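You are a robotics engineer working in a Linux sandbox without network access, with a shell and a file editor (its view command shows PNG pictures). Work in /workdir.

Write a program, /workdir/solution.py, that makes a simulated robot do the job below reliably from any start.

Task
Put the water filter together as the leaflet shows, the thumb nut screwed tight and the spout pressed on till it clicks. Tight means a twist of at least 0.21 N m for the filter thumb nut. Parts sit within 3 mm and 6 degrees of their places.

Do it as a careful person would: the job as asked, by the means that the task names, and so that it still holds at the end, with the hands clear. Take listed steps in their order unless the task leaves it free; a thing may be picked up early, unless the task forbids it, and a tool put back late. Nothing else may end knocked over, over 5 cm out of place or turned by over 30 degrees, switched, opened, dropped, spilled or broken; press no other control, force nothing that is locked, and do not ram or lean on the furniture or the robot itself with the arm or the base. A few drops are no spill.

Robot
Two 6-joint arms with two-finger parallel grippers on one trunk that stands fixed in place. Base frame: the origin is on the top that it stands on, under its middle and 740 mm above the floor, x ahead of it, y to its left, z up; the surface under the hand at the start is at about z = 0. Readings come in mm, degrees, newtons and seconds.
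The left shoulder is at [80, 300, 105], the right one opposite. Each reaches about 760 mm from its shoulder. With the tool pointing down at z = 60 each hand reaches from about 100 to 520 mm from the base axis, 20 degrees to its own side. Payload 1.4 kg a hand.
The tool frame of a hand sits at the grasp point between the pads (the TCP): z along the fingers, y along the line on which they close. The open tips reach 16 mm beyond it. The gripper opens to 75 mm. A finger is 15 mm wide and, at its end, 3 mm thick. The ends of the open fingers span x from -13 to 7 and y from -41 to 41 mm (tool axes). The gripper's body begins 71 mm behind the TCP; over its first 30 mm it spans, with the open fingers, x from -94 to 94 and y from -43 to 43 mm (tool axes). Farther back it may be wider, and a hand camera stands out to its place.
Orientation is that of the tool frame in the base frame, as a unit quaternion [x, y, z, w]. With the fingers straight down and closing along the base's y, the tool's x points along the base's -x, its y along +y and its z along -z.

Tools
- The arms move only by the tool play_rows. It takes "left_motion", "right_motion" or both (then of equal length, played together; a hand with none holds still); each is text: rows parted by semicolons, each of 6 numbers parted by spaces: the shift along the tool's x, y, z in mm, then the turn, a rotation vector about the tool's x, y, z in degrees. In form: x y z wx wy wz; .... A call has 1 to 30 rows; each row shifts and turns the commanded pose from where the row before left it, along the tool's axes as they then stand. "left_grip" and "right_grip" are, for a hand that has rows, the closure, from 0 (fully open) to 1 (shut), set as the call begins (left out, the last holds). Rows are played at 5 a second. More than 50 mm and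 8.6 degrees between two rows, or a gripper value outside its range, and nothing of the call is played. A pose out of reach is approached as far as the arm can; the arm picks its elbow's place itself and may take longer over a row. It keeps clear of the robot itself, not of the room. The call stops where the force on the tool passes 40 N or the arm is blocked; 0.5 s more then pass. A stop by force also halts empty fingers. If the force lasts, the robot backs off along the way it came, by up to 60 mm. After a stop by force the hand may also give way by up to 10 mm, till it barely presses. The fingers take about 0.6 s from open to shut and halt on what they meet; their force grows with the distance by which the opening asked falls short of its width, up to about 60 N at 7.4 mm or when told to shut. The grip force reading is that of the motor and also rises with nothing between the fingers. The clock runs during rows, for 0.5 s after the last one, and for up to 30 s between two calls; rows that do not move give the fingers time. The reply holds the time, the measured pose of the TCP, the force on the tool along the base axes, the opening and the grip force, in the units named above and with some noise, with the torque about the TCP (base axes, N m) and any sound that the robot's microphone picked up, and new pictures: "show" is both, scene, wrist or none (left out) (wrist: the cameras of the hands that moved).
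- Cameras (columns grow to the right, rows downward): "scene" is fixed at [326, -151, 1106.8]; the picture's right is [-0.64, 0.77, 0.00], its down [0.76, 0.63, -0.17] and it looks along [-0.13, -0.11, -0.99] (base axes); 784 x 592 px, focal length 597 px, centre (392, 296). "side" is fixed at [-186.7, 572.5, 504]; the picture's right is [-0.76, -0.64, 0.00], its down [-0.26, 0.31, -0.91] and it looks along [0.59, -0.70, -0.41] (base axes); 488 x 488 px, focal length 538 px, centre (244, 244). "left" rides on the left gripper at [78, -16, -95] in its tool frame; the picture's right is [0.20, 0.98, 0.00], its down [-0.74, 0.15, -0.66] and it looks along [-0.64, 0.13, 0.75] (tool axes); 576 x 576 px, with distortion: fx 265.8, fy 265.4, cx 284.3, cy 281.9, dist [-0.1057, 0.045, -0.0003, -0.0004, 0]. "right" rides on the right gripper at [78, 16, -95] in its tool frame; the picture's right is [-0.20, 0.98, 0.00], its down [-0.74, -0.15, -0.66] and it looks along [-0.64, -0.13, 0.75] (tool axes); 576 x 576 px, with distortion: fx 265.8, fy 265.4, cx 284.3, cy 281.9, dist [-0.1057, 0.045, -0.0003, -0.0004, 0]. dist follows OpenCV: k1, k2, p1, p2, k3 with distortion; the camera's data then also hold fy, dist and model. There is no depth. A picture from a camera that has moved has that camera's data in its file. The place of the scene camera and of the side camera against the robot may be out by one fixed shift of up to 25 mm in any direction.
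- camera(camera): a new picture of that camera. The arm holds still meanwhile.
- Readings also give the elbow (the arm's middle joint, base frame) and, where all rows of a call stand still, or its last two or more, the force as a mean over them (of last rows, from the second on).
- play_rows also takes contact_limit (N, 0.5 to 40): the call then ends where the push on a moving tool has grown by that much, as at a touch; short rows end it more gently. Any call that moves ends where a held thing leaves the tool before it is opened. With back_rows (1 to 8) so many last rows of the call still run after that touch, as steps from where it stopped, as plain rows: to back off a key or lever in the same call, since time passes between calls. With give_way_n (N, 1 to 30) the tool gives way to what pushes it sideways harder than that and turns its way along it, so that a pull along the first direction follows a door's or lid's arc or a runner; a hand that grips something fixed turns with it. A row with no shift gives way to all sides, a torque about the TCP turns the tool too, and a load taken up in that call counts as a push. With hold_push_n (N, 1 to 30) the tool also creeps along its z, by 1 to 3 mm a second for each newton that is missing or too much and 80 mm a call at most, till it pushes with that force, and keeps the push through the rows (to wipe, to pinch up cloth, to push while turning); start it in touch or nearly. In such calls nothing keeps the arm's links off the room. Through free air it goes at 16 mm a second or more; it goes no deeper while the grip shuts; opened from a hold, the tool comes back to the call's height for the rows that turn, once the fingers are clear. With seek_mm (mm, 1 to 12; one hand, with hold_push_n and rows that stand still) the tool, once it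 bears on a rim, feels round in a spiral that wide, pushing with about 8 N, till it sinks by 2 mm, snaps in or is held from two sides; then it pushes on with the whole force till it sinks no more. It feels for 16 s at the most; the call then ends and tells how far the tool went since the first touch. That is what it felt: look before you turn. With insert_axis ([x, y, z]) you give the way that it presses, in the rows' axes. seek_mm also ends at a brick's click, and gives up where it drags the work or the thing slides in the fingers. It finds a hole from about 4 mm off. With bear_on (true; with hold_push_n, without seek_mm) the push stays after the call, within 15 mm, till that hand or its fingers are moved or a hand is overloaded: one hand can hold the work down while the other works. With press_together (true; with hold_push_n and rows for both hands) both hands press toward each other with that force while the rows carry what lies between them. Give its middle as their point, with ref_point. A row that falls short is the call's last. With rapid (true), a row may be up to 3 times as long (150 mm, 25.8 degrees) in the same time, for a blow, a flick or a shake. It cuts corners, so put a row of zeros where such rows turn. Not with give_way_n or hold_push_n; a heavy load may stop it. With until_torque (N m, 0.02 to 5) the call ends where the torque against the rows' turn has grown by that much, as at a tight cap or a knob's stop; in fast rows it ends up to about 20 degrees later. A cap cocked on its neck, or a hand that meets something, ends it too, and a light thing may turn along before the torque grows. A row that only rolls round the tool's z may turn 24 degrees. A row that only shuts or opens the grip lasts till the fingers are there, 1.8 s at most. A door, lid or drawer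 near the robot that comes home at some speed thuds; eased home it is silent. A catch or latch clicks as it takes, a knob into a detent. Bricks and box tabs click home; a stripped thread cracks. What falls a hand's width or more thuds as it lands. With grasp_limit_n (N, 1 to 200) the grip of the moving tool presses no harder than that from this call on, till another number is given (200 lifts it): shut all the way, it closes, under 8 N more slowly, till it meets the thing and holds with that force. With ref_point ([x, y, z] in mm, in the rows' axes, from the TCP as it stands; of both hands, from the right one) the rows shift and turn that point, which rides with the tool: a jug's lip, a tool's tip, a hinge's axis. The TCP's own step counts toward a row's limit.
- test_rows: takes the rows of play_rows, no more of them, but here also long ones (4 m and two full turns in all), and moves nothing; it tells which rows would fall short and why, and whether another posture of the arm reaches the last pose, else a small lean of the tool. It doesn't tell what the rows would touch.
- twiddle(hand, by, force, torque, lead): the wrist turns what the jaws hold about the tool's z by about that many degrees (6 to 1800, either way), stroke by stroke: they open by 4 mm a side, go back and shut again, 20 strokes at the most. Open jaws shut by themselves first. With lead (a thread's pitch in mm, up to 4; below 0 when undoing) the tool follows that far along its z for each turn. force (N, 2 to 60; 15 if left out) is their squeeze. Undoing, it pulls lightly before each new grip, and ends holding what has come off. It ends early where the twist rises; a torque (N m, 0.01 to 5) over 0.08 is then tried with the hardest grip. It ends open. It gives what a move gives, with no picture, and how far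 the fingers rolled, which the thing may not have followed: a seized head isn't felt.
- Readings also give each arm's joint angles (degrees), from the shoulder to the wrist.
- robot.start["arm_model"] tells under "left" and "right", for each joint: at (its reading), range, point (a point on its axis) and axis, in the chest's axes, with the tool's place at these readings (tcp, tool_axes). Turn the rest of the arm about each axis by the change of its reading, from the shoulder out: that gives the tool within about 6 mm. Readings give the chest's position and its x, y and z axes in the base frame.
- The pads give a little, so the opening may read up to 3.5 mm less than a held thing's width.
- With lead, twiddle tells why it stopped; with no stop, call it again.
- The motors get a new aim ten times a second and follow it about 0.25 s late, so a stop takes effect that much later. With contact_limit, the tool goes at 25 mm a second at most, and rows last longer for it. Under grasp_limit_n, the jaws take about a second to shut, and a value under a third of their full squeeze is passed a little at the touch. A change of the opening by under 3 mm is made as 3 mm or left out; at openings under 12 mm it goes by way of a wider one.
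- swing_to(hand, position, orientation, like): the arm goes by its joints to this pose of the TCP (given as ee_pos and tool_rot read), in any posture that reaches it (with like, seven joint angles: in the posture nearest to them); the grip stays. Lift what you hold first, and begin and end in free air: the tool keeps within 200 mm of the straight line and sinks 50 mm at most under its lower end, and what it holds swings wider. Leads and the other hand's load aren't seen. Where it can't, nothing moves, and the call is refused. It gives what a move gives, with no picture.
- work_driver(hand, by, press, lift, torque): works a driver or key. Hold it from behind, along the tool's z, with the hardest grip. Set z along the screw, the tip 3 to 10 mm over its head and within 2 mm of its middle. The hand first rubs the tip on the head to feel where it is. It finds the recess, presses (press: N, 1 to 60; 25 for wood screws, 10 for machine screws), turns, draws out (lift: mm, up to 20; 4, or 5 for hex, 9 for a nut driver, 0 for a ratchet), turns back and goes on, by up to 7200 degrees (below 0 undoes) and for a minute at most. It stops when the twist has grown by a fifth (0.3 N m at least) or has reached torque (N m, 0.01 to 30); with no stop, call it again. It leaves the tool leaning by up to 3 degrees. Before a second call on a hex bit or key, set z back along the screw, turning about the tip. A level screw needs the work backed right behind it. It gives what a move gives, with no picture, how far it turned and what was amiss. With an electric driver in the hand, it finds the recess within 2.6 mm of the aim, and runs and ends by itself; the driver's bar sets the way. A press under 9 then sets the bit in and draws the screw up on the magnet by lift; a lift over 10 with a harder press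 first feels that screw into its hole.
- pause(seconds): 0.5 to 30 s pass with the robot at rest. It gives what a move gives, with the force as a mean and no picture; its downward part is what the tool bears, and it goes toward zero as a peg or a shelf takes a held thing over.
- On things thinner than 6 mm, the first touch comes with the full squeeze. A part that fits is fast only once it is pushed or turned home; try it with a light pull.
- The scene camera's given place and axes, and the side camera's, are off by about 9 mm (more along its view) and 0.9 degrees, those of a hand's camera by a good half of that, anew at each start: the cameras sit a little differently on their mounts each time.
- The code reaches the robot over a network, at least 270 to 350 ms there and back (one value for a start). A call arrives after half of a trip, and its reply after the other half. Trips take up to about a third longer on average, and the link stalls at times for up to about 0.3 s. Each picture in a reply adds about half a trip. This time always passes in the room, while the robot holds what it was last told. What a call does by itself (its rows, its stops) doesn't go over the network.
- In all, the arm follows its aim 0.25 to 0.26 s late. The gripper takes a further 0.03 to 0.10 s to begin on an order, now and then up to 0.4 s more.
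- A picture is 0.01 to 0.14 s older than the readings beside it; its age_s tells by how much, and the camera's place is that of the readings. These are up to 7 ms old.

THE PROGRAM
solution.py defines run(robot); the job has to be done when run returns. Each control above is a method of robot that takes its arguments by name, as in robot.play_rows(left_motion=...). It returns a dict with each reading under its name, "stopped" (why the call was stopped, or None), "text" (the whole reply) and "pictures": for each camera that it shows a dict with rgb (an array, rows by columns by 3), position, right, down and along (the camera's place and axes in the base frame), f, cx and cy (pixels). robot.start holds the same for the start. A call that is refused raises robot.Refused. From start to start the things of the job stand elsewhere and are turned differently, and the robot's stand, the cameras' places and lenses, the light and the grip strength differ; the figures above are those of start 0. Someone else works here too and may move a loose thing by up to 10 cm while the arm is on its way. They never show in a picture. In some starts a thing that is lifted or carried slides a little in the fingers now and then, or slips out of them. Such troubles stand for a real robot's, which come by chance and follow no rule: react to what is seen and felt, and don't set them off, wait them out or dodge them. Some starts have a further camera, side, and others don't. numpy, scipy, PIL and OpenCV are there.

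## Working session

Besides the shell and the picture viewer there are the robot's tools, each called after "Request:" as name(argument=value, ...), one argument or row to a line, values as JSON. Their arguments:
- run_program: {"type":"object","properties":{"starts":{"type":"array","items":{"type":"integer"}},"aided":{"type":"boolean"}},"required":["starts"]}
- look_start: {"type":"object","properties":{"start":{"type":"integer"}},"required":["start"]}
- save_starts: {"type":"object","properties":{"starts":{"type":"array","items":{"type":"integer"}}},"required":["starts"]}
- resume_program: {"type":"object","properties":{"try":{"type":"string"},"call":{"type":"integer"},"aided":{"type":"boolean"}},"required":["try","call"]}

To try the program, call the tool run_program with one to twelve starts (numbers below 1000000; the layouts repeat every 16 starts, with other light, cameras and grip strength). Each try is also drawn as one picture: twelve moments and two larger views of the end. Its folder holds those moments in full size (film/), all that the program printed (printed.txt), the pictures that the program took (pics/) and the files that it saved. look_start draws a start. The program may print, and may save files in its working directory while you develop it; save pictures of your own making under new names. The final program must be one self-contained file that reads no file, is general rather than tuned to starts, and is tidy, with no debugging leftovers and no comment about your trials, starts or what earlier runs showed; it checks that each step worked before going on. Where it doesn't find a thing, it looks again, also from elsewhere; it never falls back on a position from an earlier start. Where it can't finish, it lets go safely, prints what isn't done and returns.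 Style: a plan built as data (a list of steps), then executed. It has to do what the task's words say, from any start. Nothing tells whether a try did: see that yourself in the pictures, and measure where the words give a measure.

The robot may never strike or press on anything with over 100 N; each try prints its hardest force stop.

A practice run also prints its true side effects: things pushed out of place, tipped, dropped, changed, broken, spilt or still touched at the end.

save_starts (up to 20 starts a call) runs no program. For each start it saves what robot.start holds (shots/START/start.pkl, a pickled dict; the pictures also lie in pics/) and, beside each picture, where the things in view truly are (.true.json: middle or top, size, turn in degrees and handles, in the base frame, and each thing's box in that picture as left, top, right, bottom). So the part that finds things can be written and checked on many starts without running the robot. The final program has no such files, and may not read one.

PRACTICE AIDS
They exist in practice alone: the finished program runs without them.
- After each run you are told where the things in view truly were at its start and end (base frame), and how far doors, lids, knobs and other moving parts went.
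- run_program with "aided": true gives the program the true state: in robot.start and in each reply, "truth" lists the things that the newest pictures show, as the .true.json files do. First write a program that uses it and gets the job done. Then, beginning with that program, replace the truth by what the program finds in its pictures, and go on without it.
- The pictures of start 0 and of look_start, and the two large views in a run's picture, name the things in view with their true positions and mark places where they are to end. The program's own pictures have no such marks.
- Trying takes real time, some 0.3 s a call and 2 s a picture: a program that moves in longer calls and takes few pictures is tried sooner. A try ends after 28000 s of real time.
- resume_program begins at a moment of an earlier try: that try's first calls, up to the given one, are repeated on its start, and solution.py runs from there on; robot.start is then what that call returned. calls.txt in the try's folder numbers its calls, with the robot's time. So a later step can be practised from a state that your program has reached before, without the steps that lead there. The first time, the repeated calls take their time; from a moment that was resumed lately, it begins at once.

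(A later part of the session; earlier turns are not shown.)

```bash
cd /workdir && cat src/e_sight.py src/f_arm.py
```

```text
# ---------------------------------------------------------------- fitting shapes to pictures

def lying(shift, yaw=0.0):
    """The uncertainty of a thing that rests on a level surface."""
    return np.array([shift, shift, 0.1, 0.03, 0.03, yaw])


class Thing(Frame):
    def __init__(self, belief, kind, pose, spread, parent=None, shape=None):
        super().__init__(belief, pose, spread, parent)
        self.kind, self.shape = kind, shape or SHAPES[kind]
        self.match = self.shown = 0.0
        self.found = self.confirmed = self.doubted = False
        self.clues, self.stray = [], 150.0

    def doubt(self, stray=150.0):
        """Note that it is not where it was, but probably within that distance."""
        if not self.doubted:
            self.clues, self.stray = [], stray
        self.doubted = True

    def standing(self):
        """Whether it rests on the table or on other things, and is not in a hand."""
        return self.parent is None or isinstance(self.parent, Thing)


class Outline:
    """The edge pieces of one thing that show in a view, and how they move with the belief."""

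    def __init__(self, view, thing, others):
        eye, pose = view.camera.pose, thing.pose
        points, facing = thing.shape.facing(pose.inverse()(eye.origin))
        points = pose(points)
        seen = eye.inverse()(points)
        free = facing & (seen[:, 2] > 15.0) & (sample(view.open, view.project(seen)[None])[0] > 0.99)
        for other in others:
            if free.any() and other.shape.tubes:
                back = other.pose.inverse()
                slack = -0.7 if other is thing or thing.parent is other or thing.parent is other.parent is not None else 2.0
                free[free] = ~other.shape.hides(back(eye.origin), back(points[free]), slack)
        self.thing, self.count, self.share = thing, free.sum(), free.sum() / max(facing.sum(), 1)
        if self.count:
            halves = thing.shape.pieces[free, 3:6] @ pose.axes.T @ eye.axes
            self.pixels, self.along, self.normals = view.trace(seen[free], halves)
            slopes = np.stack([view.project(seen[free] + 0.01 * axis) - self.pixels for axis in eye.axes], -1) * 100.0
            lever = (points[free] - pose.origin)[:, None]
            relative = thing.jacobian() - levered(view.camera.jacobian(), pose.origin - eye.origin)
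            self.motion = np.concatenate([slopes, np.radians(np.cross(lever, slopes))], -1) @ relative


def outlines(view, things, others):
    found = [Outline(view, thing, others) for thing in things]
    return [outline for outline in found if outline.count >= 10]


def coat_factor(view, shape, pixels_of):
    """Between 0.25 and 1: how well the picture has the shape's colours at `pixels_of` its spots."""
    factor = 1.0
    for colour, spots in shape.coats:
        coat = sample(view.colours()[colour], pixels_of(spots)).mean(1)
        factor = factor * (0.25 + 0.75 * ramp(coat, 0.05, 0.65)) ** (1.0 / len(shape.coats))
    return factor


def rough_step(cover, view, lines):
    """A draw from the belief that lays some outlines onto the picture's edges, by sampling."""
    random = np.random.default_rng(len(lines))
    values, vectors = np.linalg.eigh(cover)
    root = vectors * np.sqrt(np.maximum(values, 0.0))
    picks = [random.permutation(line.count)[:max(120 // len(lines), 36)] for line in lines]
    motions = [line.motion[pick] @ root for line, pick in zip(lines, picks)]
    across = np.vstack([np.einsum("ka,kan->kn", line.normals[pick], motion) for line, pick, motion in zip(lines, picks, motions)])
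    _, sizes, ways = np.linalg.svd(across / np.sqrt(len(across)), False)
    if np.linalg.norm(sizes) < 0.7:
        return np.zeros(len(root))
    sizes, ways = sizes[sizes > 0.2][:7], ways[sizes > 0.2][:7]
    best, width = np.zeros((1, len(sizes))), np.full(len(sizes), 1.4)
    for blur in [b for b in (6.0, 6.0, 4.0, 3.0, 2.0) if b < 1.5 * np.linalg.norm(sizes)] + [1.4, 1.0, 0.7]:
        draws = np.vstack([best, best[random.integers(len(best), size=1500)] + random.normal(size=(1500, len(sizes))) * width])
        score = 0.0
        for line, pick, motion in zip(lines, picks, motions):
            shifts = (draws @ (motion @ ways.T).reshape(-1, len(sizes)).T).reshape(len(draws), -1, 2)
            support = view.edge_support(line.pixels[pick] + shifts, line.normals[pick], blur, line.thing.shape.contrast).mean(1)
            if sizes[0] > 6.0:
                seen = view.camera.pose.inverse() * line.thing.pose
                support *= coat_factor(view, line.thing.shape, lambda spots: view.project(seen(spots)) + shifts.mean(1)[:, None])
            score = score + support / len(lines)
        best = draws[np.argsort(0.004 * np.sum(draws ** 2, 1) - score)[:30]]
        width = np.minimum(0.7, (0.5 if blur < 6.0 else 0.8) * blur / sizes)
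    return root @ ways.T @ best[0]


def refine(belief, view, things, others, prior, total, spreads):
    """Gauss-Newton on the edges, the belief being `total` away from its prior; gives both anew."""
    cover = prior
    for spread in spreads:
        rows, offsets, weights = [], [], []
        for line in outlines(view, things, others):
            offset, weight = view.nearest_edges(line.pixels, line.along, line.normals, spread, line.thing.shape.contrast)
            line.thing.match = np.mean((np.abs(offset) < 1.2 * spread) * ramp(weight, 0.2, 0.6))
            rows.append(np.einsum("ka,kan->kn", line.normals, line.motion))
            offsets.append(offset)
            weights.append(weight / (0.5 ** 2 * (1.0 + line.count / 25.0)))
        if not rows:
            break
        rows, offsets, weights = np.vstack(rows), np.concatenate(offsets), np.concatenate(weights)
        step = np.zeros(len(total))
        for _ in range(3):
            weighted = rows.T * (weights / (1.0 + ((offsets - rows @ step) / (0.7 * spread)) ** 2))
            cover = np.linalg.solve(np.eye(len(total)) + prior @ (weighted @ rows), prior)
            step = cover @ (weighted @ (offsets + rows @ total)) - total
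        belief.shift(step)
        total = total + step
    view.eye = view.camera.pose
    return (cover + cover.T) / 2.0, total


def absorb(belief, view, things, others):
    """Match the things all together and the rest one by one; update the belief with those found."""
    prior, total, found = belief.cover.copy(), np.zeros(len(belief.cover)), []
    for thing in things:
        line = Outline(view, thing, others)
        thing.match, thing.found = 0.0, False
        thing.shown = line.share * (line.count >= 16 and np.linalg.norm(thing.pose.origin - view.eye.origin) < 1.75 * view.focal[0])
    shown = [thing for thing in things if thing.shown > 0.25]
    tries = [([thing for thing in shown if thing.standing() and not thing.doubted], 0.0, 0.55)]
    tries += [([thing], 0.0, 0.55) for thing in shown]
    tries += [([thing], 1.0, 0.65) for thing in shown if thing.shown > 0.5 and not thing.parent]
    for group, nudge, needed in tries:
        lines = outlines(view, [thing for thing in group if not thing.found], others)
        if not lines:
            continue
        group, extra = [line.thing for line in lines], np.zeros(len(total))
        extra[group[0].slots] = (nudge * lying(4.0, 5.0 * group[0].shape.turned)) ** 2
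        loose = belief.cover + np.diag(extra)
        step = rough_step(loose, view, lines)
        belief.shift(step)
        cover, step = refine(belief, view, group, others, loose, step, (1.6, 1.1, 0.8))
        good = [thing for thing in group if thing.match > needed]
        if 2 * len(good) < len(group):
            belief.shift(-step)
            continue
        if len(good) < len(group):
            cover, step = refine(belief, view, good, others, loose, step, (1.0, 0.8))
        belief.cover, prior, total, found = cover, prior + np.diag(extra), total + step, found + good
        for thing in good:
            thing.found = True
    belief.cover, _ = refine(belief, view, found, others, prior, total, (1.0, 0.8))


def unexplained(view, things):
    """The same view with the things that are known left out."""
    rest = copy(view)
    rest.open, rest.maps = view.open.copy(), {"colours": view.colours()}
    for thing in things:
        points = (view.eye.inverse() * thing.pose)(thing.shape.pieces[:, :3])
        if thing.kind == "tray":
            for point, pixel in zip(points, view.project(points)):
                if point[2] > 40.0:
                    cv2.circle(rest.open, pixel.astype(int), int(1.0 + 8.0 * view.focal[0] / np.linalg.norm(point)), 0.0, -1)
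        elif thing.kind not in ("ribs", "spout") and points[:, 2].min() > 20.0:
            rest.block(points[(thing.shape.pieces[:, 2] < 40.0) | (thing.kind != "base")])
    return rest


def likeness(views, shape, axes, origins, blur, most):
    """How well some views show the shape at each of some places that lie close together.

    The lower, middle and upper third of the outline all have to show; `blur` is in mm.
    """
    support, room, count = np.zeros((3, len(origins), 3))
    for view in views:
        eye = view.eye
        back = eye.inverse()
        points, facing = shape.facing(axes.T @ (eye.origin - origins.mean(0)))
        pick = np.flatnonzero(facing)
        pick = pick[np.argsort(shape.pieces[pick, 2], kind="stable")][np.linspace(0, len(pick) - 1, most).astype(int)]
        pixels, _, normals = view.trace(back(origins[:, None] + points[pick] @ axes.T), shape.pieces[pick, 3:6] @ axes.T @ eye.axes)
        width = 2.0 ** np.round(np.log2(np.clip(blur * view.focal[0] / np.linalg.norm(eye.origin - origins.mean(0)), 0.5, 8.0)))
        free = sample(view.open, pixels)
        coat = coat_factor(view, shape, lambda spots: view.project(back(origins[:, None] + spots @ axes.T)))
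        support += ((view.edge_support(pixels, normals, width, shape.contrast) * free).T * coat).T.reshape(len(origins), 3, -1).mean(2)
        room += free.reshape(len(origins), 3, -1).mean(2)
        count += 1.0
    return np.prod(np.maximum(support / np.maximum(room, 0.7 * count ** 0.7), 0.02), 1) ** (1.0 / 3.0)


def sightings(views, shape, low, high, rest):
    """The best places (score, pose) for a shape between two corners, best first.

    `rest` turns points of the table into the places at which the thing could stand there.
    """
    turns = np.arange(0.0, *shape.turns) if shape.turned else np.zeros(1)
    step = float(np.clip(shape.radius / 6.0, 3.0, 12.0))
    tile = np.mgrid[:16, :16, :1].reshape(3, -1).T * step
    seeds = []
    for corner in np.mgrid[low[0]:high[0]:16 * step, low[1]:high[1]:16 * step].reshape(2, -1).T:
        origins = tile + at_height(corner, 0.0)
        origins = rest(origins[np.all(origins[:, :2] < high[:2], 1)])
        origins = origins[views[-1].shows(origins)]
        for yaw in turns if len(origins) else ():
            score = likeness(views, shape, turn(EZ, yaw), origins, 0.4 * step, 48)
            seeds += [(score[k], origins[k], yaw) for k in np.argsort(-score)[:3]]
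    seeds.sort(key=lambda seed: -seed[0])
    tried, found = [], []
    for _, origin, yaw in seeds:
        if len(found) < 8 and all(np.linalg.norm(origin - o) > 2.5 * step or abs(wrap(yaw - y)) > 65.0 for o, y in tried):
            tried.append((origin, yaw))
            for share, blur, wide in ((0.5, 0.2, 2), (0.2, 0.08, 10), (0.08, 0.0, 2)):
                origins = origin + (np.mgrid[-2:3, -2:3, :1].reshape(3, -1).T * share * step)
                yaws = yaw + (np.arange(-wide, wide + 1) * share * shape.turns[1] if shape.turned else turns)
                scores = np.array([likeness(views, shape, turn(EZ, y), origins, blur * step, 150) for y in yaws])
                i, k = np.unravel_index(np.argmax(scores), scores.shape)
                origin, yaw = origins[k], yaws[i]
            found.append((scores.max(), Pose(turn(EZ, yaw), origin)))
    return sorted(found, key=lambda pair: -pair[0])


# ---------------------------------------------------------------- arms

class Trouble(Exception):
    """A step cannot be done."""


class Mishap(Trouble):
    """A step went wrong in a way that a new attempt may put right."""


class Arm:
    """One arm: where its hand truly is, and how to lead its joints through their friction."""

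    BAND = np.array([0.55, 1.3, 1.1, 1.6, 1.35, 1.0])
    SAG = np.array([0.0, 0.07, 0.22, 0.28, 0.48, 0.0])
    LASH = np.array([0.18, 0.05, 0.03, 0.06, 0.2, 0.05])
    SLACK = np.array([0.07, 0.04, 0.04, 0.08, 0.1, 0.1])
    STIFFNESS = np.array([80.0, 80.0, 80.0, 30.0, 30.0, 30.0])

    def __init__(self, robot, belief, name):
        self.robot, self.belief, self.name = robot, belief, name
        self.side = 1 if name == "left" else -1
        self.stand = np.round(robot.start["chest position"]) + [60.0, 300.0 * self.side, 0.0]
        self.foot = Frame(belief, Pose(turn(EY, -0.6), self.stand), [8.0, 4.0, 2.0, 0.35, 0.7, 0.05])
        self.errors = np.array([np.zeros(6), self.SAG, self.LASH, np.zeros(6)])
        belief.join(self, np.r_[0.6, 0.8, 1.2, 2.0, 1.8, 2.8, 0.4 * self.SAG, 0.5 * self.LASH, self.SLACK])
        self.play = np.stack([np.zeros(6), self.BAND], 1)
        self.doubt = np.array([np.diag([0.5, 0.15 * band]) ** 2 for band in self.BAND])
        self.lean = np.zeros(6)
        self.read(robot.start)
        self.command, self.home = self.q.copy(), self.q[0]
        mount = self.read_pose.inverse() * told_pose(robot.start["pictures"][name])
        self.camera = Frame(belief, mount, [4.5, 3.5, 5.0, 0.35, 0.35, 0.35], self)
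        self.fingers = Thing(belief, "fingers", Pose(), np.zeros(6), self, finger_shape(OPEN, self.side))
        self.held, self.finger_looks, self.parked, self.heard = None, 0, False, ""

    # -- the true pose

    def shift(self, step):
        self.errors += step.reshape(4, 6)
        self.links = None

    def terms(self, q, lean):
        """What each row of `errors` is multiplied by: offset, sag, backlash and slack."""
        return np.array([np.ones(6), Kinematics.loads(q), -lean, np.ones(6)])

    def angles(self):
        return self.q + np.sum(self.errors * self.terms(self.q, self.lean), 0)

    def linkage(self):
        if self.links is None:
            self.links = Kinematics.linkage(self.angles())
        return self.links

    @property
    def pose(self):
        return self.foot.pose * self.linkage()[2]

    def jacobian(self):
        points, axes, tool = self.linkage()
        turned = self.foot.pose.axes
        joints = np.vstack([turned @ np.radians(np.cross(axes, tool.origin - points)).T, turned @ axes.T])
        result = levered(self.foot.jacobian(), turned @ tool.origin)
        result[:, self.slots] = np.hstack([joints * term for term in self.terms(self.q, self.lean)])
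        return result

    def aim(self, pose):
        """The motor angles at which the tool truly has this pose."""
        links = Kinematics.inverse(self.foot.pose.inverse() * pose)
        return links - np.sum(self.errors * self.terms(links, np.zeros(6)), 0)

    def reached(self, q):
        """The true pose of the tool at these motor angles."""
        return self.foot.pose * Kinematics.forward(q + np.sum(self.errors * self.terms(q, np.zeros(6)), 0))

    def trimmed(self, goal, point, tilt=0.8, yaw=6.0):
        """A pose close to the goal that asks no joint for a step too small to free it.

        `point` is the spot of the tool that matters most; `tilt` and `yaw` are the degrees
        that count as much as a third of a millimetre there.
        """
        want, have = Kinematics.inverse(self.foot.pose.inverse() * goal), self.angles()
        points, axes, tool = Kinematics.linkage(want)
        effect = np.vstack([np.radians(np.cross(axes, tool(point) - points)).T * 3.0, axes.T / [[tilt], [tilt], [yaw]]])
        choices = []
        for moving in map(np.array, product((False, True), repeat=6)):
            miss = have - want
            miss[moving] = np.linalg.lstsq(effect[:, moving], -effect[:, ~moving] @ miss[~moving], rcond=None)[0]
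            if np.all(np.abs(want + miss - have)[moving] > 0.3):
                choices.append((np.sum((effect @ miss) ** 2) + np.sum((0.15 * effect[:, moving]) ** 2), want + miss))
        return self.foot.pose * Kinematics.forward(min(choices, key=lambda choice: choice[0])[1])

    # -- driving

    def read(self, reply):
        self.reply = dict(reply, pictures=dict(reply.get("pictures") or {}))
        self.read_pose = Pose(Rotation.from_quat(reply[self.name + "_tool_rot"]).as_matrix(), reply[self.name + "_ee_pos"])
        self.gap = reply[self.name + "_finger_gap"]
        self.force = np.array(reply[self.name + "_ft_force"], float)
        self.torque = np.array(reply[self.name + "_torque"], float)
        self.q = Kinematics.inverse(Pose(self.read_pose.axes, self.read_pose.origin - self.stand))
        self.links = None

    def moved(self, reply):
        """Take in the reply to a call that may have moved the arm."""
        before = self.q
        self.read(reply)
        self.heard += str(reply.get("heard", ""))
        travel = self.q - before
        self.lean = np.clip(self.lean + travel / 0.25, -1.0, 1.0)
        keep = np.exp(-np.abs(travel) / 6.0 - 0.03)
        self.errors[3] *= keep
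        self.belief.loosen(self.slots[18:], self.SLACK * np.sqrt(1 - keep ** 2), keep)

    def send(self, commands, grip=None, **options):
        """Play a list of commanded joint angles as rows; tell whether all were played."""
        poses = [Kinematics.forward(q) for q in [self.command] + list(commands)]
        steps = [a.inverse() * b for a, b in zip(poses, poses[1:])]
        options[self.name + "_motion"] = "; ".join(
            " ".join("%.3f" % v for v in np.r_[step.origin, rotvec(step.axes)]) for step in steps)
        if grip is not None:
            options[self.name + "_grip"] = float(np.clip(1.0 - grip / OPEN, 0.0, 1.0))
        self.moved(self.robot.play_rows(**options))
        self.command = np.array(commands[-1])
        stop = self.reply["stopped"] or next((value for key, value in self.reply.items() if "out of reach" in key), None)
        if stop:
            self.lose_command()
            if "until_torque" not in options:
                raise Mishap("the %s arm was stopped (%s)" % (self.name, stop))
        return not stop

    def lose_command(self):
        self.command = self.q.copy()
        self.play[:, 0] = 0.0
        self.doubt[:, 0, :] = self.doubt[:, :, 0] = 0.0
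        self.doubt[:, 0, 0] = 1.0

    def learn(self, sense, stuck, travel):
        """Update offset and band width of the joints that were last led in `sense`."""
        for j in range(6):
            self.doubt[j] += np.diag([0.002, 0.001]) * min(travel + 3.0, 25.0)
            if sense[j]:
                row = np.array([1.0, sense[j]])
                gain = self.doubt[j] @ row / (row @ self.doubt[j] @ row + 0.15 ** 2)
                self.play[j] += gain * (self.command[j] - self.q[j] - 0.15 * sense[j] * stuck[j] - row @ self.play[j])
                self.doubt[j] -= np.outer(gain, row @ self.doubt[j])
        self.play[:, 1] = np.clip(self.play[:, 1], 0.4 * self.BAND, 2.5 * self.BAND)

    def follow(self, path, wait=0, rest=3, free=True, **options):
        """Take the joints through a list of angles, leading each by its dead band."""
        start = self.q.copy()
        commands, sense, run = [], np.zeros(6), np.zeros(6)
        last = start - self.errors[2] * self.lean
        for q in path:
            moving = np.abs(q - last) > 0.08
            now = np.where(moving, np.sign(q - last), sense)
            run = np.where(now == sense, run, 0.0) + np.abs(q - last) * moving
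            sense, last = now, np.where(moving, q, last)
            lead = np.where(sense, q + sense * (self.play[:, 1] + self.errors[2]), start)
            commands.append(np.clip(lead + self.play[:, 0], Kinematics.LOW + 0.3, Kinematics.HIGH - 0.3))
        commands = [self.command] * wait + self.spaced(commands, 2.8 if options.get("rapid") else 1.0) + [commands[-1]] * rest
        whole, self.parked = True, False
        while whole and commands:
            count = len(commands) if len(commands) <= 30 else 26
            whole, commands = self.send(commands[:count], **options), commands[count:]
        if whole and free:
            self.learn(sense * (run > 0.2), np.abs(self.q - start) < 0.1, np.abs(self.q - start).max())
        return whole

    def spaced(self, commands, pace=1.0):
        """The same commands with further ones between them, so that no row is too long."""
        result, last = [], self.command
        for q in commands:
            step = Kinematics.forward(q).minus(Kinematics.forward(last))
            count = int(max(np.linalg.norm(step[:3]) / 42.0, np.linalg.norm(step[3:]) / 7.5, np.abs(q - last).max() / 9.0) / pace) + 1
            result += [last + (q - last) * (k + 1) / count for k in range(count)]
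            last = q
        return result

    def line(self, start, end, speed):
        """Joint angles along a straight line, a set for each row, slowing down toward the end."""
        step = end.minus(start)
        count = int(max(np.linalg.norm(step[:3]) / speed, np.linalg.norm(step[3:]) / 6.0)) + 1
        shares = [(k + 1) / count for k in range(count - 1)] + [1 - 0.35 / count, 1 - 0.1 / count, 1.0]
        return [self.aim(start.nudged(step * share)) for share in shares]

    def glide(self, pose, speed=20.0, **options):
        if Kinematics.margin(self.aim(pose)) < -3.0:
            raise Mishap("the %s arm does not reach far enough" % self.name)
        return self.follow(self.line(self.pose, pose, speed), **options)

    def grip(self, width, rows=5, **options):
        return self.send([self.command] * rows, grip=width, **options)

    def bearing_down(self, q, force):
        """The motor angles that press the fingertips straight down with a force, against something at `q`."""
        points, axes, tool = Kinematics.linkage(q)
        levers = np.cross(axes, tool(TIPS) - points)[:, 2] / 1000.0
        return q - np.degrees(force * levers / self.STIFFNESS)

    def balls(self):
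        """The arm as balls (x, y, z, radius) in the room."""
        joints = self.foot.pose(self.linkage()[0][[0, 2, 3]])
        links = np.vstack([np.linspace(joints[0], joints[1], 5), np.linspace(joints[1], joints[2], 6)])
        hand = hand_balls(self.gap, self.side)[::3]
        return np.vstack([np.c_[links, np.full(len(links), 50.0)], np.c_[self.pose(hand[:, :3]), hand[:, 3] + 10.0]])
```

```bash
cd /workdir && cat src/g_cell.py
```

```text
# ---------------------------------------------------------------- the work place

TABLE = np.array([[80.0, -800.0], [540.0, 750.0]])
ON_RIBS = ("ring", "disc")
ON_TABLE = ("tray", "base")


def thing_balls(thing):
    """A held thing as small balls along its edges, in its holder's axes."""
    middles = thing.shape.pieces[::3, :3]
    return np.c_[thing.local(middles), np.abs(thing.shape.pieces[::3, 6])]


def room_to(thing, points):
    """How far each point is from a thing."""
    local = thing.pose.inverse()(points)
    if thing.kind == "tray":
        out = np.max(np.abs(local[:, :2]) - [111.0, 131.0], 1)
        rim = np.hypot(np.maximum(np.abs(out) - 4.0, 0.0), np.maximum(local[:, 2] - 19.0, 0.0))
        return np.where(out < 0.0, np.minimum(rim, local[:, 2] - TRAY_FLOOR), rim)
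    if thing.kind == "ribs":
        return np.linalg.norm(np.maximum(np.abs(np.abs(local) - [9.0, 0.0, 0.0]) - [1.5, 28.0, RIBS], 0.0), axis=1)
    x, inner, outer, low, high = np.array(thing.shape.tubes + thing.shape.hull).T[:, :, None]
    out, up = np.hypot(local[:, 0] - x, local[:, 1]) - outer, np.maximum(local[:, 2] - high, low - local[:, 2])
    return np.min(np.hypot(np.maximum(out, 0.0), np.maximum(up, 0.0)) + np.minimum(np.maximum(out, up), 0.0), 0)


def self_room(q, balls):
    """How far the hand's balls are from the arm's own foot and upper arm."""
    elbow, _, tool = Kinematics.chain(q)
    points, room = tool(balls[:, :3]), np.inf
    for start, end, radius in ((-105.0 * EZ, np.zeros(3), 58.0), (20.0 * heading(q[0]), elbow, 50.0)):
        share = np.clip((points - start) @ (end - start) / np.sum((end - start) ** 2), 0.0, 1.0)
        room = min(room, np.min(np.linalg.norm(points - start - np.outer(share, end - start), axis=1) - balls[:, 3]) - radius)
    return room


class Cell:
    """The robot and the things around it: looking, and getting about without touching."""

    WANTED = (("tray", "tray", "base"),
              ("ring", "disc", "disc", "disc", "carbon cartridge", "resin cartridge", "mineral cartridge", "lid", "nut"),
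              ("sleeve",), ("spout",))

    def __init__(self, robot):
        self.robot, self.belief = robot, Belief()
        self.arms = [Arm(robot, self.belief, name) for name in ("left", "right")]
        self.scene = Frame(self.belief, told_pose(robot.start["pictures"]["scene"]), [18.0, 18.0, 20.0, 0.8, 0.8, 0.8])
        self.things = []
        self.unseen = [Thing(self.belief, kind, Pose(), np.zeros(6)) for kind in sum(self.WANTED, ())]

    def all(self, kind):
        return [thing for thing in self.things if thing.kind == kind]

    def other(self, arm):
        return self.arms[1 - self.arms.index(arm)]

    def nearest_arm(self, point):
        return min(self.arms, key=lambda arm: np.linalg.norm(point - arm.stand))

    # -- looking

    def picture(self, arm):
        """A new view from a hand's camera, with the hand itself left out."""
        arm.send([arm.command], show="wrist")
        view = View(arm.reply["pictures"].pop(arm.name), arm.camera)
        if arm.gap > OPEN - 1.0 and arm.finger_looks < 4:
            absorb(self.belief, view, [arm.fingers], [])
            arm.finger_looks += arm.fingers.found
        for block in hand_blocks(arm.gap):
            view.block(arm.camera.local.inverse()(block))
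        return view

    def look(self, arm):
        """Bring all that a hand's camera shows up to date."""
        view = self.picture(arm)
        self.belief.loosen(arm.slots[:6], np.full(6, 0.02))
        loose = [thing for thing in self.things if not thing.parent]
        for thing in loose:
            thing.loosen(lying(0.15, 0.05 * thing.shape.turned))
        absorb(self.belief, view, [thing for thing in self.things if thing.kind != "ribs"], self.things)
        for thing in loose:
            if thing.found:
                self.confirm(thing)
            elif thing.shown > 0.6:
                thing.doubt()
        self.gather(view)
        return view

    def overview(self):
        """Search the scene camera's picture, with the arms left out."""
        view = View(self.robot.camera(camera="scene")["pictures"]["scene"], self.scene)
        cube = np.mgrid[-1:2:2, -1:2:2, -1:2:2].reshape(3, -1).T
        for arm in self.arms:
            joints = arm.foot.pose(arm.linkage()[0][[0, 2, 3]])
            for a, b in zip(joints, [*joints[1:], arm.pose.origin]):
                view.block(self.scene.pose.inverse()(np.vstack([a + 35.0 * cube, b + 35.0 * cube])))
        self.gather(view)
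        return view

    def confirm(self, thing):
        """Note that a close look has shown a thing; a ring or disc is first seen on its two ribs."""
        if thing.kind in ON_RIBS and not thing.confirmed and thing.pose.origin[2] > RIBS - 2.0:
            tray = min(self.all("tray"), key=lambda tray: np.linalg.norm(tray.pose.origin - thing.pose.origin))
            place = Pose(None, at_height(tray.pose.inverse()(thing.pose.origin), 0.0))
            self.things.append(Thing(self.belief, "ribs", place, np.zeros(6), tray))
        thing.confirmed, thing.doubted = True, False

    # -- searching

    def on_tray(self, points, margin=0.0):
        return np.any([np.all(np.abs(tray.pose.inverse()(points)[..., :2]) < np.array([108.0, 128.0]) - margin, -1)
                       for tray in self.all("tray")] or [np.zeros(points.shape[:-1], bool)], 0)

    def places(self, thing, points):
        """The places over these points of the table at which a thing could stand."""
        laid_out = not thing.confirmed and thing.kind not in ON_TABLE
        free = self.on_tray(points, 8.0) if laid_out else np.ones(len(points), bool)
        z = np.where(self.on_tray(points) & (thing.kind not in ON_TABLE), RIBS if laid_out and thing.kind in ON_RIBS else TRAY_FLOOR, 0.0)
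        for other in self.things:
            apart = np.linalg.norm((points - other.pose.origin)[:, :2], axis=1)
            if other.kind == "ribs" and thing.kind not in ON_TABLE:
                z[apart < 12.0] = RIBS
            elif other is not thing and not other.parent and not other.doubted and (other.kind == "tray") == (thing.kind == "tray"):
                free &= apart > 0.85 * (other.shape.radius + thing.shape.radius)
        return (points * [1.0, 1.0, 0.0] + np.outer(z, EZ))[free]

    def traces(self, thing, view):
        """Good sightings of a thing; the clear sleeve and the shiny spout take several close views."""
        views, least = [view], 0.42
        if thing.kind in ("sleeve", "spout"):
            if view.camera is self.scene:
                return []
            views = thing.clues = (thing.clues + [view])[-3:]
            least = {"sleeve": (0.52, 0.42, 0.4), "spout": (1.0, 0.48, 0.44)}[thing.kind][len(views) - 1]
        known = [other for other in self.things if other.standing() and not other.doubted and thing.kind not in ON_TABLE]
        low, high = thing.pose.origin + np.array([[-thing.stray], [thing.stray]]) if thing.confirmed else TABLE
        found = sightings([unexplained(each, known) for each in views], thing.shape, low, high, lambda points: self.places(thing, points))
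        return [(score, pose) for score, pose in found if score > least]

    def gather(self, view):
        """Search a view for what has not been seen yet or is no longer where it was; the clearest first."""
        for kinds in self.WANTED:
            sought = [thing for thing in self.unseen + [thing for thing in self.things if thing.doubted] if thing.kind in kinds]
            offers = [(score, thing, pose) for thing in sought for score, pose in self.traces(thing, view)]
            for score, thing, pose in sorted(offers, key=lambda offer: -offer[0]):
                if thing in sought and len(self.places(thing, pose.origin[None])):
                    sought.remove(thing)
                    self.adopt(view, thing, pose)
                    note("spotted", thing.kind, "%.2f" % score, thing.pose.origin, "%.0f" % bearing(thing.pose.axes[:, 0]))

    def adopt(self, view, thing, pose):
        """Take a thing to be where a search of this view has shown it."""
        thing.put(pose, lying(60.0, 20.0 * thing.shape.turned))
        if thing in self.unseen:
            self.unseen.remove(thing)
            self.things.append(thing)
        self.belief.cover, _ = refine(self.belief, view, [thing], self.things, self.belief.cover,
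                                      np.zeros(len(self.belief.cover)), (1.3, 1.0, 0.8))
        thing.loosen(lying(0.3, 0.3 * thing.shape.turned) * np.linalg.norm(view.eye.origin - pose.origin) / view.focal[0])
        thing.doubted, thing.clues = False, []

    def lookouts(self, thing):
        """Take one view after another in which a thing may show: near its last place, then all round."""
        centres = [tray.pose.origin for tray in self.all("tray")]
        if thing.confirmed:
            last = at_height(thing.pose.origin, 20.0)
            centres = [last] + [last + 0.8 * thing.stray * heading(a) for a in range(0, 360, 60)]
        holder = next((arm for arm in self.arms if arm.held), None)
        for k, centre in enumerate(centres):
            for swing in (0.0, 60.0, -60.0) if k == 0 or not thing.confirmed else (0.0,):
                yield self.inspect(holder or self.nearest_arm(centre), centre, swing)
            yield self.overview()
        for arm in [holder] if holder else self.arms:
            for out in (-40.0, -10.0, 20.0):
                self.perch(arm, out * arm.side)
                yield self.overview()
                yield self.look(arm)

    def hunt(self, thing):
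        """Look from here and there till a thing is found."""
        views = self.lookouts(thing)
        while thing in self.unseen or thing.doubted:
            if next(views, "none left") == "none left":
                raise Trouble("the %s is nowhere to be seen" % thing.kind)

    # -- getting about

    def clearance(self, arm, pose, gap=None, skip=()):
        """The least distance of the hand, and of what it holds, from the table, the things and the other arm."""
        balls = hand_balls(arm.gap if gap is None else gap, arm.side)
        if arm.held and arm.held not in skip:
            balls = np.vstack([balls, thing_balls(arm.held)])
        points = pose(balls[:, :3])
        room = np.minimum(points[:, 2], np.linalg.norm(points[:, :2], axis=1) - 55.0)
        for thing in self.things:
            if thing.standing() and thing not in skip:
                room = np.minimum(room, room_to(thing, points))
        if self.other(arm).parked:
            others = self.other(arm).balls()
            room = np.minimum(room, np.min(np.linalg.norm(points[:, None] - others[:, :3], axis=2) - others[:, 3], 1) - 20.0)
        return np.min(room - balls[:, 3])

    def ease(self, arm, pose):
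        """Degrees to the nearest joint stop at a pose, or less where the hand nears its own arm."""
        q = arm.aim(pose)
        return min(Kinematics.margin(q), self_room(q, hand_balls(OPEN, arm.side)[::2]) / 2.0)

    def raised(self, arm, pose, z):
        """The pose lifted to a height, leaning outward as far as the wrist needs there."""
        across = heading(bearing(pose.origin - arm.stand) - 90.0)
        poses = [Pose(turn(across, lean) @ pose.axes, at_height(pose.origin, max(z, pose.origin[2]))) for lean in range(0, 60, 2)]
        return max(poses, key=lambda each: min(Kinematics.margin(arm.aim(each)), 3.5))

    def route(self, arm, goal):
        """Joint angles that take the hand to a pose, no higher over the things than is needed."""
        start, routes, balls = arm.pose, [], hand_balls(OPEN, arm.side)[::2]
        enough = min(22.0, self.clearance(arm, start) - 1.5, self.clearance(arm, goal) - 1.5)
        for z in [0.0] + list(np.arange(max(min(start.origin[2], goal.origin[2]), 60.0) + 20.0, 330.0, 25.0)):
            first, last = (self.raised(arm, pose, z) if z > pose.origin[2] else pose for pose in (start, goal))
            a, b = arm.aim(first), arm.aim(last)
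            if z > 0.0 and min(Kinematics.margin(a), Kinematics.margin(b)) < -3.0:
                continue
            count = int(max(np.abs(b - a).max() / 5.5, np.linalg.norm(last.origin - first.origin) / 32.0)) + 2
            middle = [a + (b - a) * share for share in np.sin(np.linspace(0, np.pi / 2, count + 3)[1:]) ** 2]
            path = ((arm.line(start, first, 25.0)[:-2] if first is not start else []) + middle
                    + (arm.line(last, goal, 25.0) if last is not goal else []))
            room = min(min(self.clearance(arm, arm.reached(q)), self_room(q, balls) + 15.0) for q in path)
            routes.append((room, path))
            if room > enough:
                break
        return max(routes, key=lambda route: route[0])[1]

    def travel(self, arm, goal, **options):
        """Take the hand to a pose in free air, with the other arm out of the way."""
        if self.ease(arm, goal) < -3.0:
            raise Mishap("the %s arm does not reach far enough" % arm.name)
        self.park(self.other(arm))
        arm.follow(self.route(arm, goal), **options)

    def rise(self, arm, z=225.0):
        """Straight up out of whatever stands around the hand."""
        start = arm.pose
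        if start.origin[2] < z - 5.0:
            count = int((z - start.origin[2]) / 16.0) + 2
            arm.follow([arm.aim(self.raised(arm, start, each)) for each in np.linspace(start.origin[2], z, count)[1:]])

    def roost(self, arm, out):
        return Pose(attitude(out, 28.0), at_height(arm.stand + 200.0 * heading(out), 250.0))

    def perch(self, arm, out):
        self.travel(arm, self.roost(arm, out))

    def park(self, arm):
        if not arm.parked:
            arm.follow(self.route(arm, self.roost(arm, arm.home + 12.0 * arm.side)))
            arm.parked = True

    def vantage(self, arm, point, swing, height):
        """A pose from which the hand's camera, rolled by about `swing`, looks down at a point."""
        choices = product(np.arange(10.0, 56.0, 5.0), (24.0, 17.0, 10.0), (1.0, 0.6, 0.0), (0.0, -25.0, 25.0, -50.0, 50.0))
        for lean, tilt, share, aside in sorted(choices, key=lambda c: c[0] / 25.0 - c[1] / 12.0 - 2.0 * c[2] + abs(c[3]) / 25.0):
            axes = attitude(bearing(point - arm.stand) + aside, lean) @ turn(EZ, -swing * share)
            eye = Pose(axes) * arm.camera.local
            ray = eye.axes @ turn(EX, tilt) @ EZ
            pose = Pose(axes, point - eye.origin - ray * (point[2] - height - eye.origin[2]) / ray[2])
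            if self.ease(arm, pose) > 4.0 and self.clearance(arm, pose) > 20.0:
                return pose
        return None

    def inspect(self, arm, point, swing=0.0, height=235.0):
        pose = self.vantage(arm, point, swing, height + (arm.held.shape.height if arm.held else 0.0) / 2.0)
        if pose:
            self.travel(arm, pose)
            return self.look(arm)
        return None
```

```bash
cd /workdir && sed -n 1,260p src/h_job.py
```

```text
# ---------------------------------------------------------------- holds

class Grip:
    """How a kind of part is held: `holds` are poses of the tool in the part's axes, best first."""

    def __init__(self, width, spare, force, holds):
        self.width, self.open, self.force, self.holds = width, min(width + spare, OPEN), force, holds


def pinch(axes, point, depth=11.0):
    """The tool's pose with a point between the pads, `depth` beyond the TCP."""
    return Pose(axes, np.asarray(point, float) - axes @ [(depth - 15.0) / 2.0, 0.0, depth])


def round_grip(width, force, z, leans, depth=11.0):
    return Grip(width, 16.0, force, [pinch(attitude(0.0, lean), [0.0, 0.0, z], depth) for lean in leans])


def spout_holds(leans):
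    return [pinch(attitude(yaw, lean), [0.0, 0.0, 94.0]) for lean in leans for yaw in (0.0, 180.0)]


GRIPS = {
    "ring": Grip(4.0, 9.0, 15.0, [pinch(turn(EY, -lean) @ attitude(yaw, 0.0), [-26.0, 0.0, 2.0], 13.0)
                                  for lean in (25.0, 33.0) for yaw in (90.0, -90.0)]),
    "disc": round_grip(44.0, 18.0, 4.2, (16.0, 24.0, 32.0, 40.0), 13.5),
    "sleeve": round_grip(55.5, 15.0, 85.0, (26.0, 34.0, 42.0, 50.0)),
    "lid": round_grip(59.0, 20.0, 12.0, (14.0, 22.0, 30.0, 38.0)),
    "nut": round_grip(31.0, 20.0, 12.0, (12.0, 20.0, 28.0, 36.0)),
    "spout": Grip(7.4, 20.0, 45.0, spout_holds((18.0, 26.0, 34.0, 42.0))),
}
GRIPS.update({name + " cartridge": round_grip(44.0, 18.0, 20.0, (16.0, 24.0, 32.0, 40.0)) for name in ("carbon", "resin", "mineral")})
ROD_TOP, ROD_SHOULDER = 164.0, 134.0
NIPPLE_TOP, SPOUT_SEAT = 39.0, 26.0
NUT_START, NUT_SEAT = 159.3, 152.0
TWIST = 0.31


# ---------------------------------------------------------------- the job

class Job:
    """The steps of the work. Each checks its result and raises Trouble where that is wanting."""

    def __init__(self, cell):
        self.cell = cell
        self.base = next(thing for thing in cell.unseen + cell.things if thing.kind == "base")
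        self.arm, self.source = cell.arms[0], None
        self.fitted, self.idle_twists = [], []

    def part(self, kind):
        """The next part of a kind, searched for if need be."""
        loose = [thing for thing in self.cell.all(kind) if thing not in self.fitted]
        loose.sort(key=lambda thing: thing.standing() * (1e4 * (thing.parent is None) + 1e4 * thing.doubted
                                                         + np.linalg.norm(thing.pose.origin - self.base.pose.origin)))
        thing = (loose + [thing for thing in self.cell.unseen if thing.kind == kind])[0]
        self.cell.hunt(thing)
        self.cell.hunt(self.base)
        return thing

    # -- choosing

    def spins(self, arm, hold, origins):
        """(cost, poses) for a round part upright at some places, with the hand leaning away from its arm first."""
        radial = bearing(origins[0] - arm.stand) - bearing(hold.axes[:, 2])
        return [(abs(aside) / 30.0, [Pose(turn(EZ, radial + aside), origin) for origin in origins])
                for aside in sorted(np.arange(-120.0, 121.0, 10.0), key=abs)]

    def sources(self, thing, arm, hold):
        return [(0.0, [thing.pose])] if thing.shape.turned else self.spins(arm, hold, [thing.pose.origin])

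    def targets(self, thing, arm, hold):
        if thing.kind == "spout":
            return [(abs(off) / 60.0, [self.base.pose * Pose(turn(EZ, off), [NIPPLE, 0.0, z]) for z in (NIPPLE_TOP + 20.0, SPOUT_SEAT)])
                    for off in sorted(np.arange(-120.0, 121.0, 10.0), key=abs)]
        return self.spins(arm, hold, [self.base.pose([0.0, 0.0, z]) for z in (ROD_TOP + 20.0, ROD_TOP - 8.0)])

    def stance(self, thing, arm, hold, options):
        """The merit of the best of some (cost, poses of a part) for a hold, and its first pose."""
        cell, grip, best = self.cell, GRIPS[thing.kind], (-np.inf, None)
        for cost, poses in options:
            if best[0] > 8.0 - cost:
                break
            merit = min(8.0, *(cell.ease(arm, pose * hold) for pose in poses))
            if merit > 0.0:
                merit = min(merit, 4.0 + 8.0 * min(cell.clearance(arm, pose * hold, gap, [thing])
                                                   for pose in poses for gap in (grip.open, grip.width)))
            best = max(best, (merit - cost * (merit > 0.0) * min(merit, 8.0) / 8.0, poses[0]), key=lambda pair: pair[0])
        return best

    def choose(self, thing):
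        """The arm for a part, and the tool's pose in the part's axes, that suit both picking and fitting."""
        choices = []
        for arm in self.cell.arms:
            for rank, hold in enumerate(GRIPS[thing.kind].holds):
                merit, pose = self.stance(thing, arm, hold, self.sources(thing, arm, hold))
                if merit > -3.0:
                    merit = min(merit, self.stance(thing, arm, hold, self.targets(thing, arm, hold))[0])
                choices.append((merit - 0.5 * rank * (merit > 0.0) * min(merit, 8.0) / 8.0, arm, thing.pose.inverse() * pose * hold))
        merit, arm, grasp = max(choices, key=lambda choice: choice[0])
        note("choose", thing.kind, arm.name, np.array([c[0] for c in choices]))
        if merit < -3.0:
            raise Trouble("no hand can get at the %s" % thing.kind)
        return arm, grasp

    # -- picking

    def approach(self, thing, arm, grasp):
        """Bring the open fingers round a part by sight."""
        cell, self.arm = self.cell, arm
        top = np.max(thing.pose(thing.shape.pieces[:, :3])[:, 2])
        clear = top - (thing.pose * grasp)([0.0, 0.0, 16.0])[2]
        for lift, move in ((clear + 45.0, cell.travel), (clear + 8.0, Arm.glide)):
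            goal = thing.pose * grasp
            move(arm, cell.raised(arm, goal, goal.origin[2] + lift), grip=GRIPS[thing.kind].open)
            cell.look(arm)
            if not thing.found and not thing.parent and not thing.doubted:
                cell.look(arm)
            moved = (thing.pose * grasp).minus(goal)
            if thing.doubted or self.base.doubted and thing.parent or np.linalg.norm(moved[:3]) > 12.0 or np.linalg.norm(moved[3:]) > 15.0:
                raise Mishap("the %s is not where it was" % thing.kind)
        arm.glide(arm.trimmed(thing.pose * grasp, TIPS), 8.0)
        note("at", arm.pose.minus(thing.pose * grasp))

    def seize(self, thing):
        arm, grip = self.arm, GRIPS[thing.kind]
        arm.grip(0.0, rows=8, grasp_limit_n=grip.force)
        note("gap", arm.gap)
        if not max(grip.width - 5.0, 0.8) < arm.gap < grip.width + 3.5:
            raise Mishap("the fingers did not get the %s" % thing.kind)
        self.source = thing.pose
        thing.put(thing.pose, np.zeros(6), arm)
        thing.loosen([1.2, 1.5, 1.2, 2.0, 3.0, 2.0], TIPS)
        arm.held = thing

    def pick(self, thing):
        arm, grasp = self.choose(thing)
        self.approach(thing, arm, grasp)
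        self.seize(thing)
        if not self.threaded(thing):
            self.cell.rise(arm, arm.pose.origin[2] + 45.0)
        self.watch()
        note("in hand", thing.local.minus(grasp.inverse()), np.degrees(thing.pose.axes[:2, 2]))

    def holding(self):
        return self.arm.held and self.arm.gap > max(GRIPS[self.arm.held.kind].width - 9.0, 0.8)

    def watch(self):
        """Look, allowing for the held part to have moved in the fingers."""
        arm, thing = self.arm, self.arm.held
        thing.loosen([0.5, 0.2, 0.5, 0.4, 1.5, 0.4], TIPS)
        view = self.cell.look(arm)
        if not self.holding():
            raise Mishap("the %s has slipped out" % thing.kind)
        for slide in (2.5, 6.0):
            if not thing.found:
                thing.loosen([slide, 0.3, slide, 1.0, 2.5 * slide, 1.0], TIPS)
                absorb(self.cell.belief, view, [thing], self.cell.things)
                note("slid?", thing.found, thing.match)

    # -- placing

    def axis(self, thing):
        """Where on the base a part goes, and the height of the pin that it goes onto."""
        return (NIPPLE, NIPPLE_TOP) if thing.kind == "spout" else (0.0, ROD_TOP)

    def offset(self, thing):
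        """A part's place, measured from the foot of its pin in the base's axes."""
        return self.base.pose.inverse()(thing.pose.origin) - self.axis(thing)[0] * EX

    def threaded(self, thing):
        offset = self.offset(thing)
        return offset[2] < self.axis(thing)[1] - 2.0 and np.linalg.norm(offset[:2]) < (20.0 if thing.kind in ("ring", "sleeve") else 6.0)

    def over(self, z, aside=(0.0, 0.0), axes=None):
        """The tool's pose with the held part upright on its pin's axis, its foot at a height."""
        thing = self.arm.held
        place = self.base.pose([self.axis(thing)[0] + aside[0], aside[1], z])
        return Pose(righted(thing.pose.axes) if axes is None else axes, place) * thing.local.inverse()

    def lower(self, z, aside=(0.0, 0.0), **options):
        """Take the held part along its pin's axis; tell how far above that height it has stayed."""
        arm = self.arm
        arm.glide(arm.trimmed(self.over(z, aside), arm.held.local.origin), 8.0, **options)
        note_offset(self, arm, z)
        return self.offset(arm.held)[2] - z

    def carry(self):
        """Bring the held part over its pin, following the base if that has been moved."""
        cell, arm, thing = self.cell, self.arm, self.arm.held
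        for _ in range(4):
            cell.hunt(self.base)
            hold = thing.local.inverse()
            merit, pose = self.stance(thing, arm, hold, self.targets(thing, arm, hold))
            if merit < -3.0:
                self.put_back()
                raise Mishap("the %s cannot be fitted as it is held" % thing.kind)
            cell.travel(arm, pose * hold)
            self.watch()
            if self.base.found and np.linalg.norm(self.offset(thing)[:2]) < 12.0:
                return
        raise Mishap("the base does not show under the %s" % thing.kind)

    def slide(self, heights, slack=3.5):
        """Lower the held part through some heights, centring it anew wherever it catches."""
        thing, top = self.arm.held, self.axis(self.arm.held)[1]
        if not self.threaded(thing):
            self.lower(top + 6.0)
            self.watch()
            if self.base.doubted or np.linalg.norm(self.offset(thing)[:2]) > 8.0:
                raise Mishap("the base has been moved")
            if np.linalg.norm(self.offset(thing)[:2]) > 0.8:
                self.lower(top + 5.0)
        for z in heights:
            for aside in [(0.0, 0.0)] * 2 + [1.6 * heading(a) for a in range(0, 360, 90)]:
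                if z > self.offset(thing)[2] or self.lower(z, aside, free=False) < slack:
                    break
                self.lower(self.offset(thing)[2] + 6.0, free=False)
                self.watch()
            else:
                raise Mishap("the %s catches on its way down" % thing.kind)

    def lowest(self, seat):
        """The least height to which the hand can take the held part without meeting anything."""
        thing = self.arm.held
        return next((z for z in np.arange(seat, ROD_TOP - 9.0, 1.5)
                     if self.cell.ease(self.arm, self.over(z)) > 1.0
                     and self.cell.clearance(self.arm, self.over(z), GRIPS[thing.kind].open, [thing]) > 2.0), max(seat, ROD_TOP - 9.0))

    def release(self, z, play):
        """Let go of the held part, which should come to rest at a height on its pin."""
        arm, thing = self.arm, self.arm.held
        arm.grip(GRIPS[thing.kind].open)
        arm.held = None
        pose = Pose(righted(thing.pose.axes), self.base.pose([self.axis(thing)[0], 0.0, z]))
        thing.put(pose, [play, play, 1.0, 0.7, 0.7, 2.0 * thing.shape.turned], self.base)

    def put_back(self):
        """Set the held part down where it was taken from."""
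        cell, arm, thing = self.cell, self.arm, self.arm.held
        goal = self.source * thing.local.inverse()
        cell.travel(arm, cell.raised(arm, goal, goal.origin[2] + 40.0))
        arm.glide(goal, 8.0, free=False)
        arm.grip(GRIPS[thing.kind].open)
        arm.held = None
        thing.put(self.source, lying(2.5, 4.0 * thing.shape.turned))
        cell.rise(arm)

    def check_seat(self, thing, seat):
        """See that a part lies at its height on the rod, and not caught above it."""
        cell, arm = self.cell, self.arm
        cell.rise(arm, 205.0)
        views = [cell.look(arm)]
        if not thing.found:
            views += [view for view in [cell.inspect(arm, thing.pose.origin, 50.0, 220.0)] if view]
        note("seat", thing.found, self.offset(thing))
        if not thing.found and not self.base.doubted:
            play = 3.0 if thing.kind in ("ring", "sleeve") else 0.7
            places = self.base.pose(np.mgrid[-2:3, -2:3, seat:ROD_TOP + 2.0].reshape(3, -1).T * [play, play, 1.0])
            scores = likeness(views, thing.shape, thing.pose.axes, places, 0.0, 90)
            note("scan", scores.max(), self.base.pose.inverse()(places[np.argmax(scores)]))
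```

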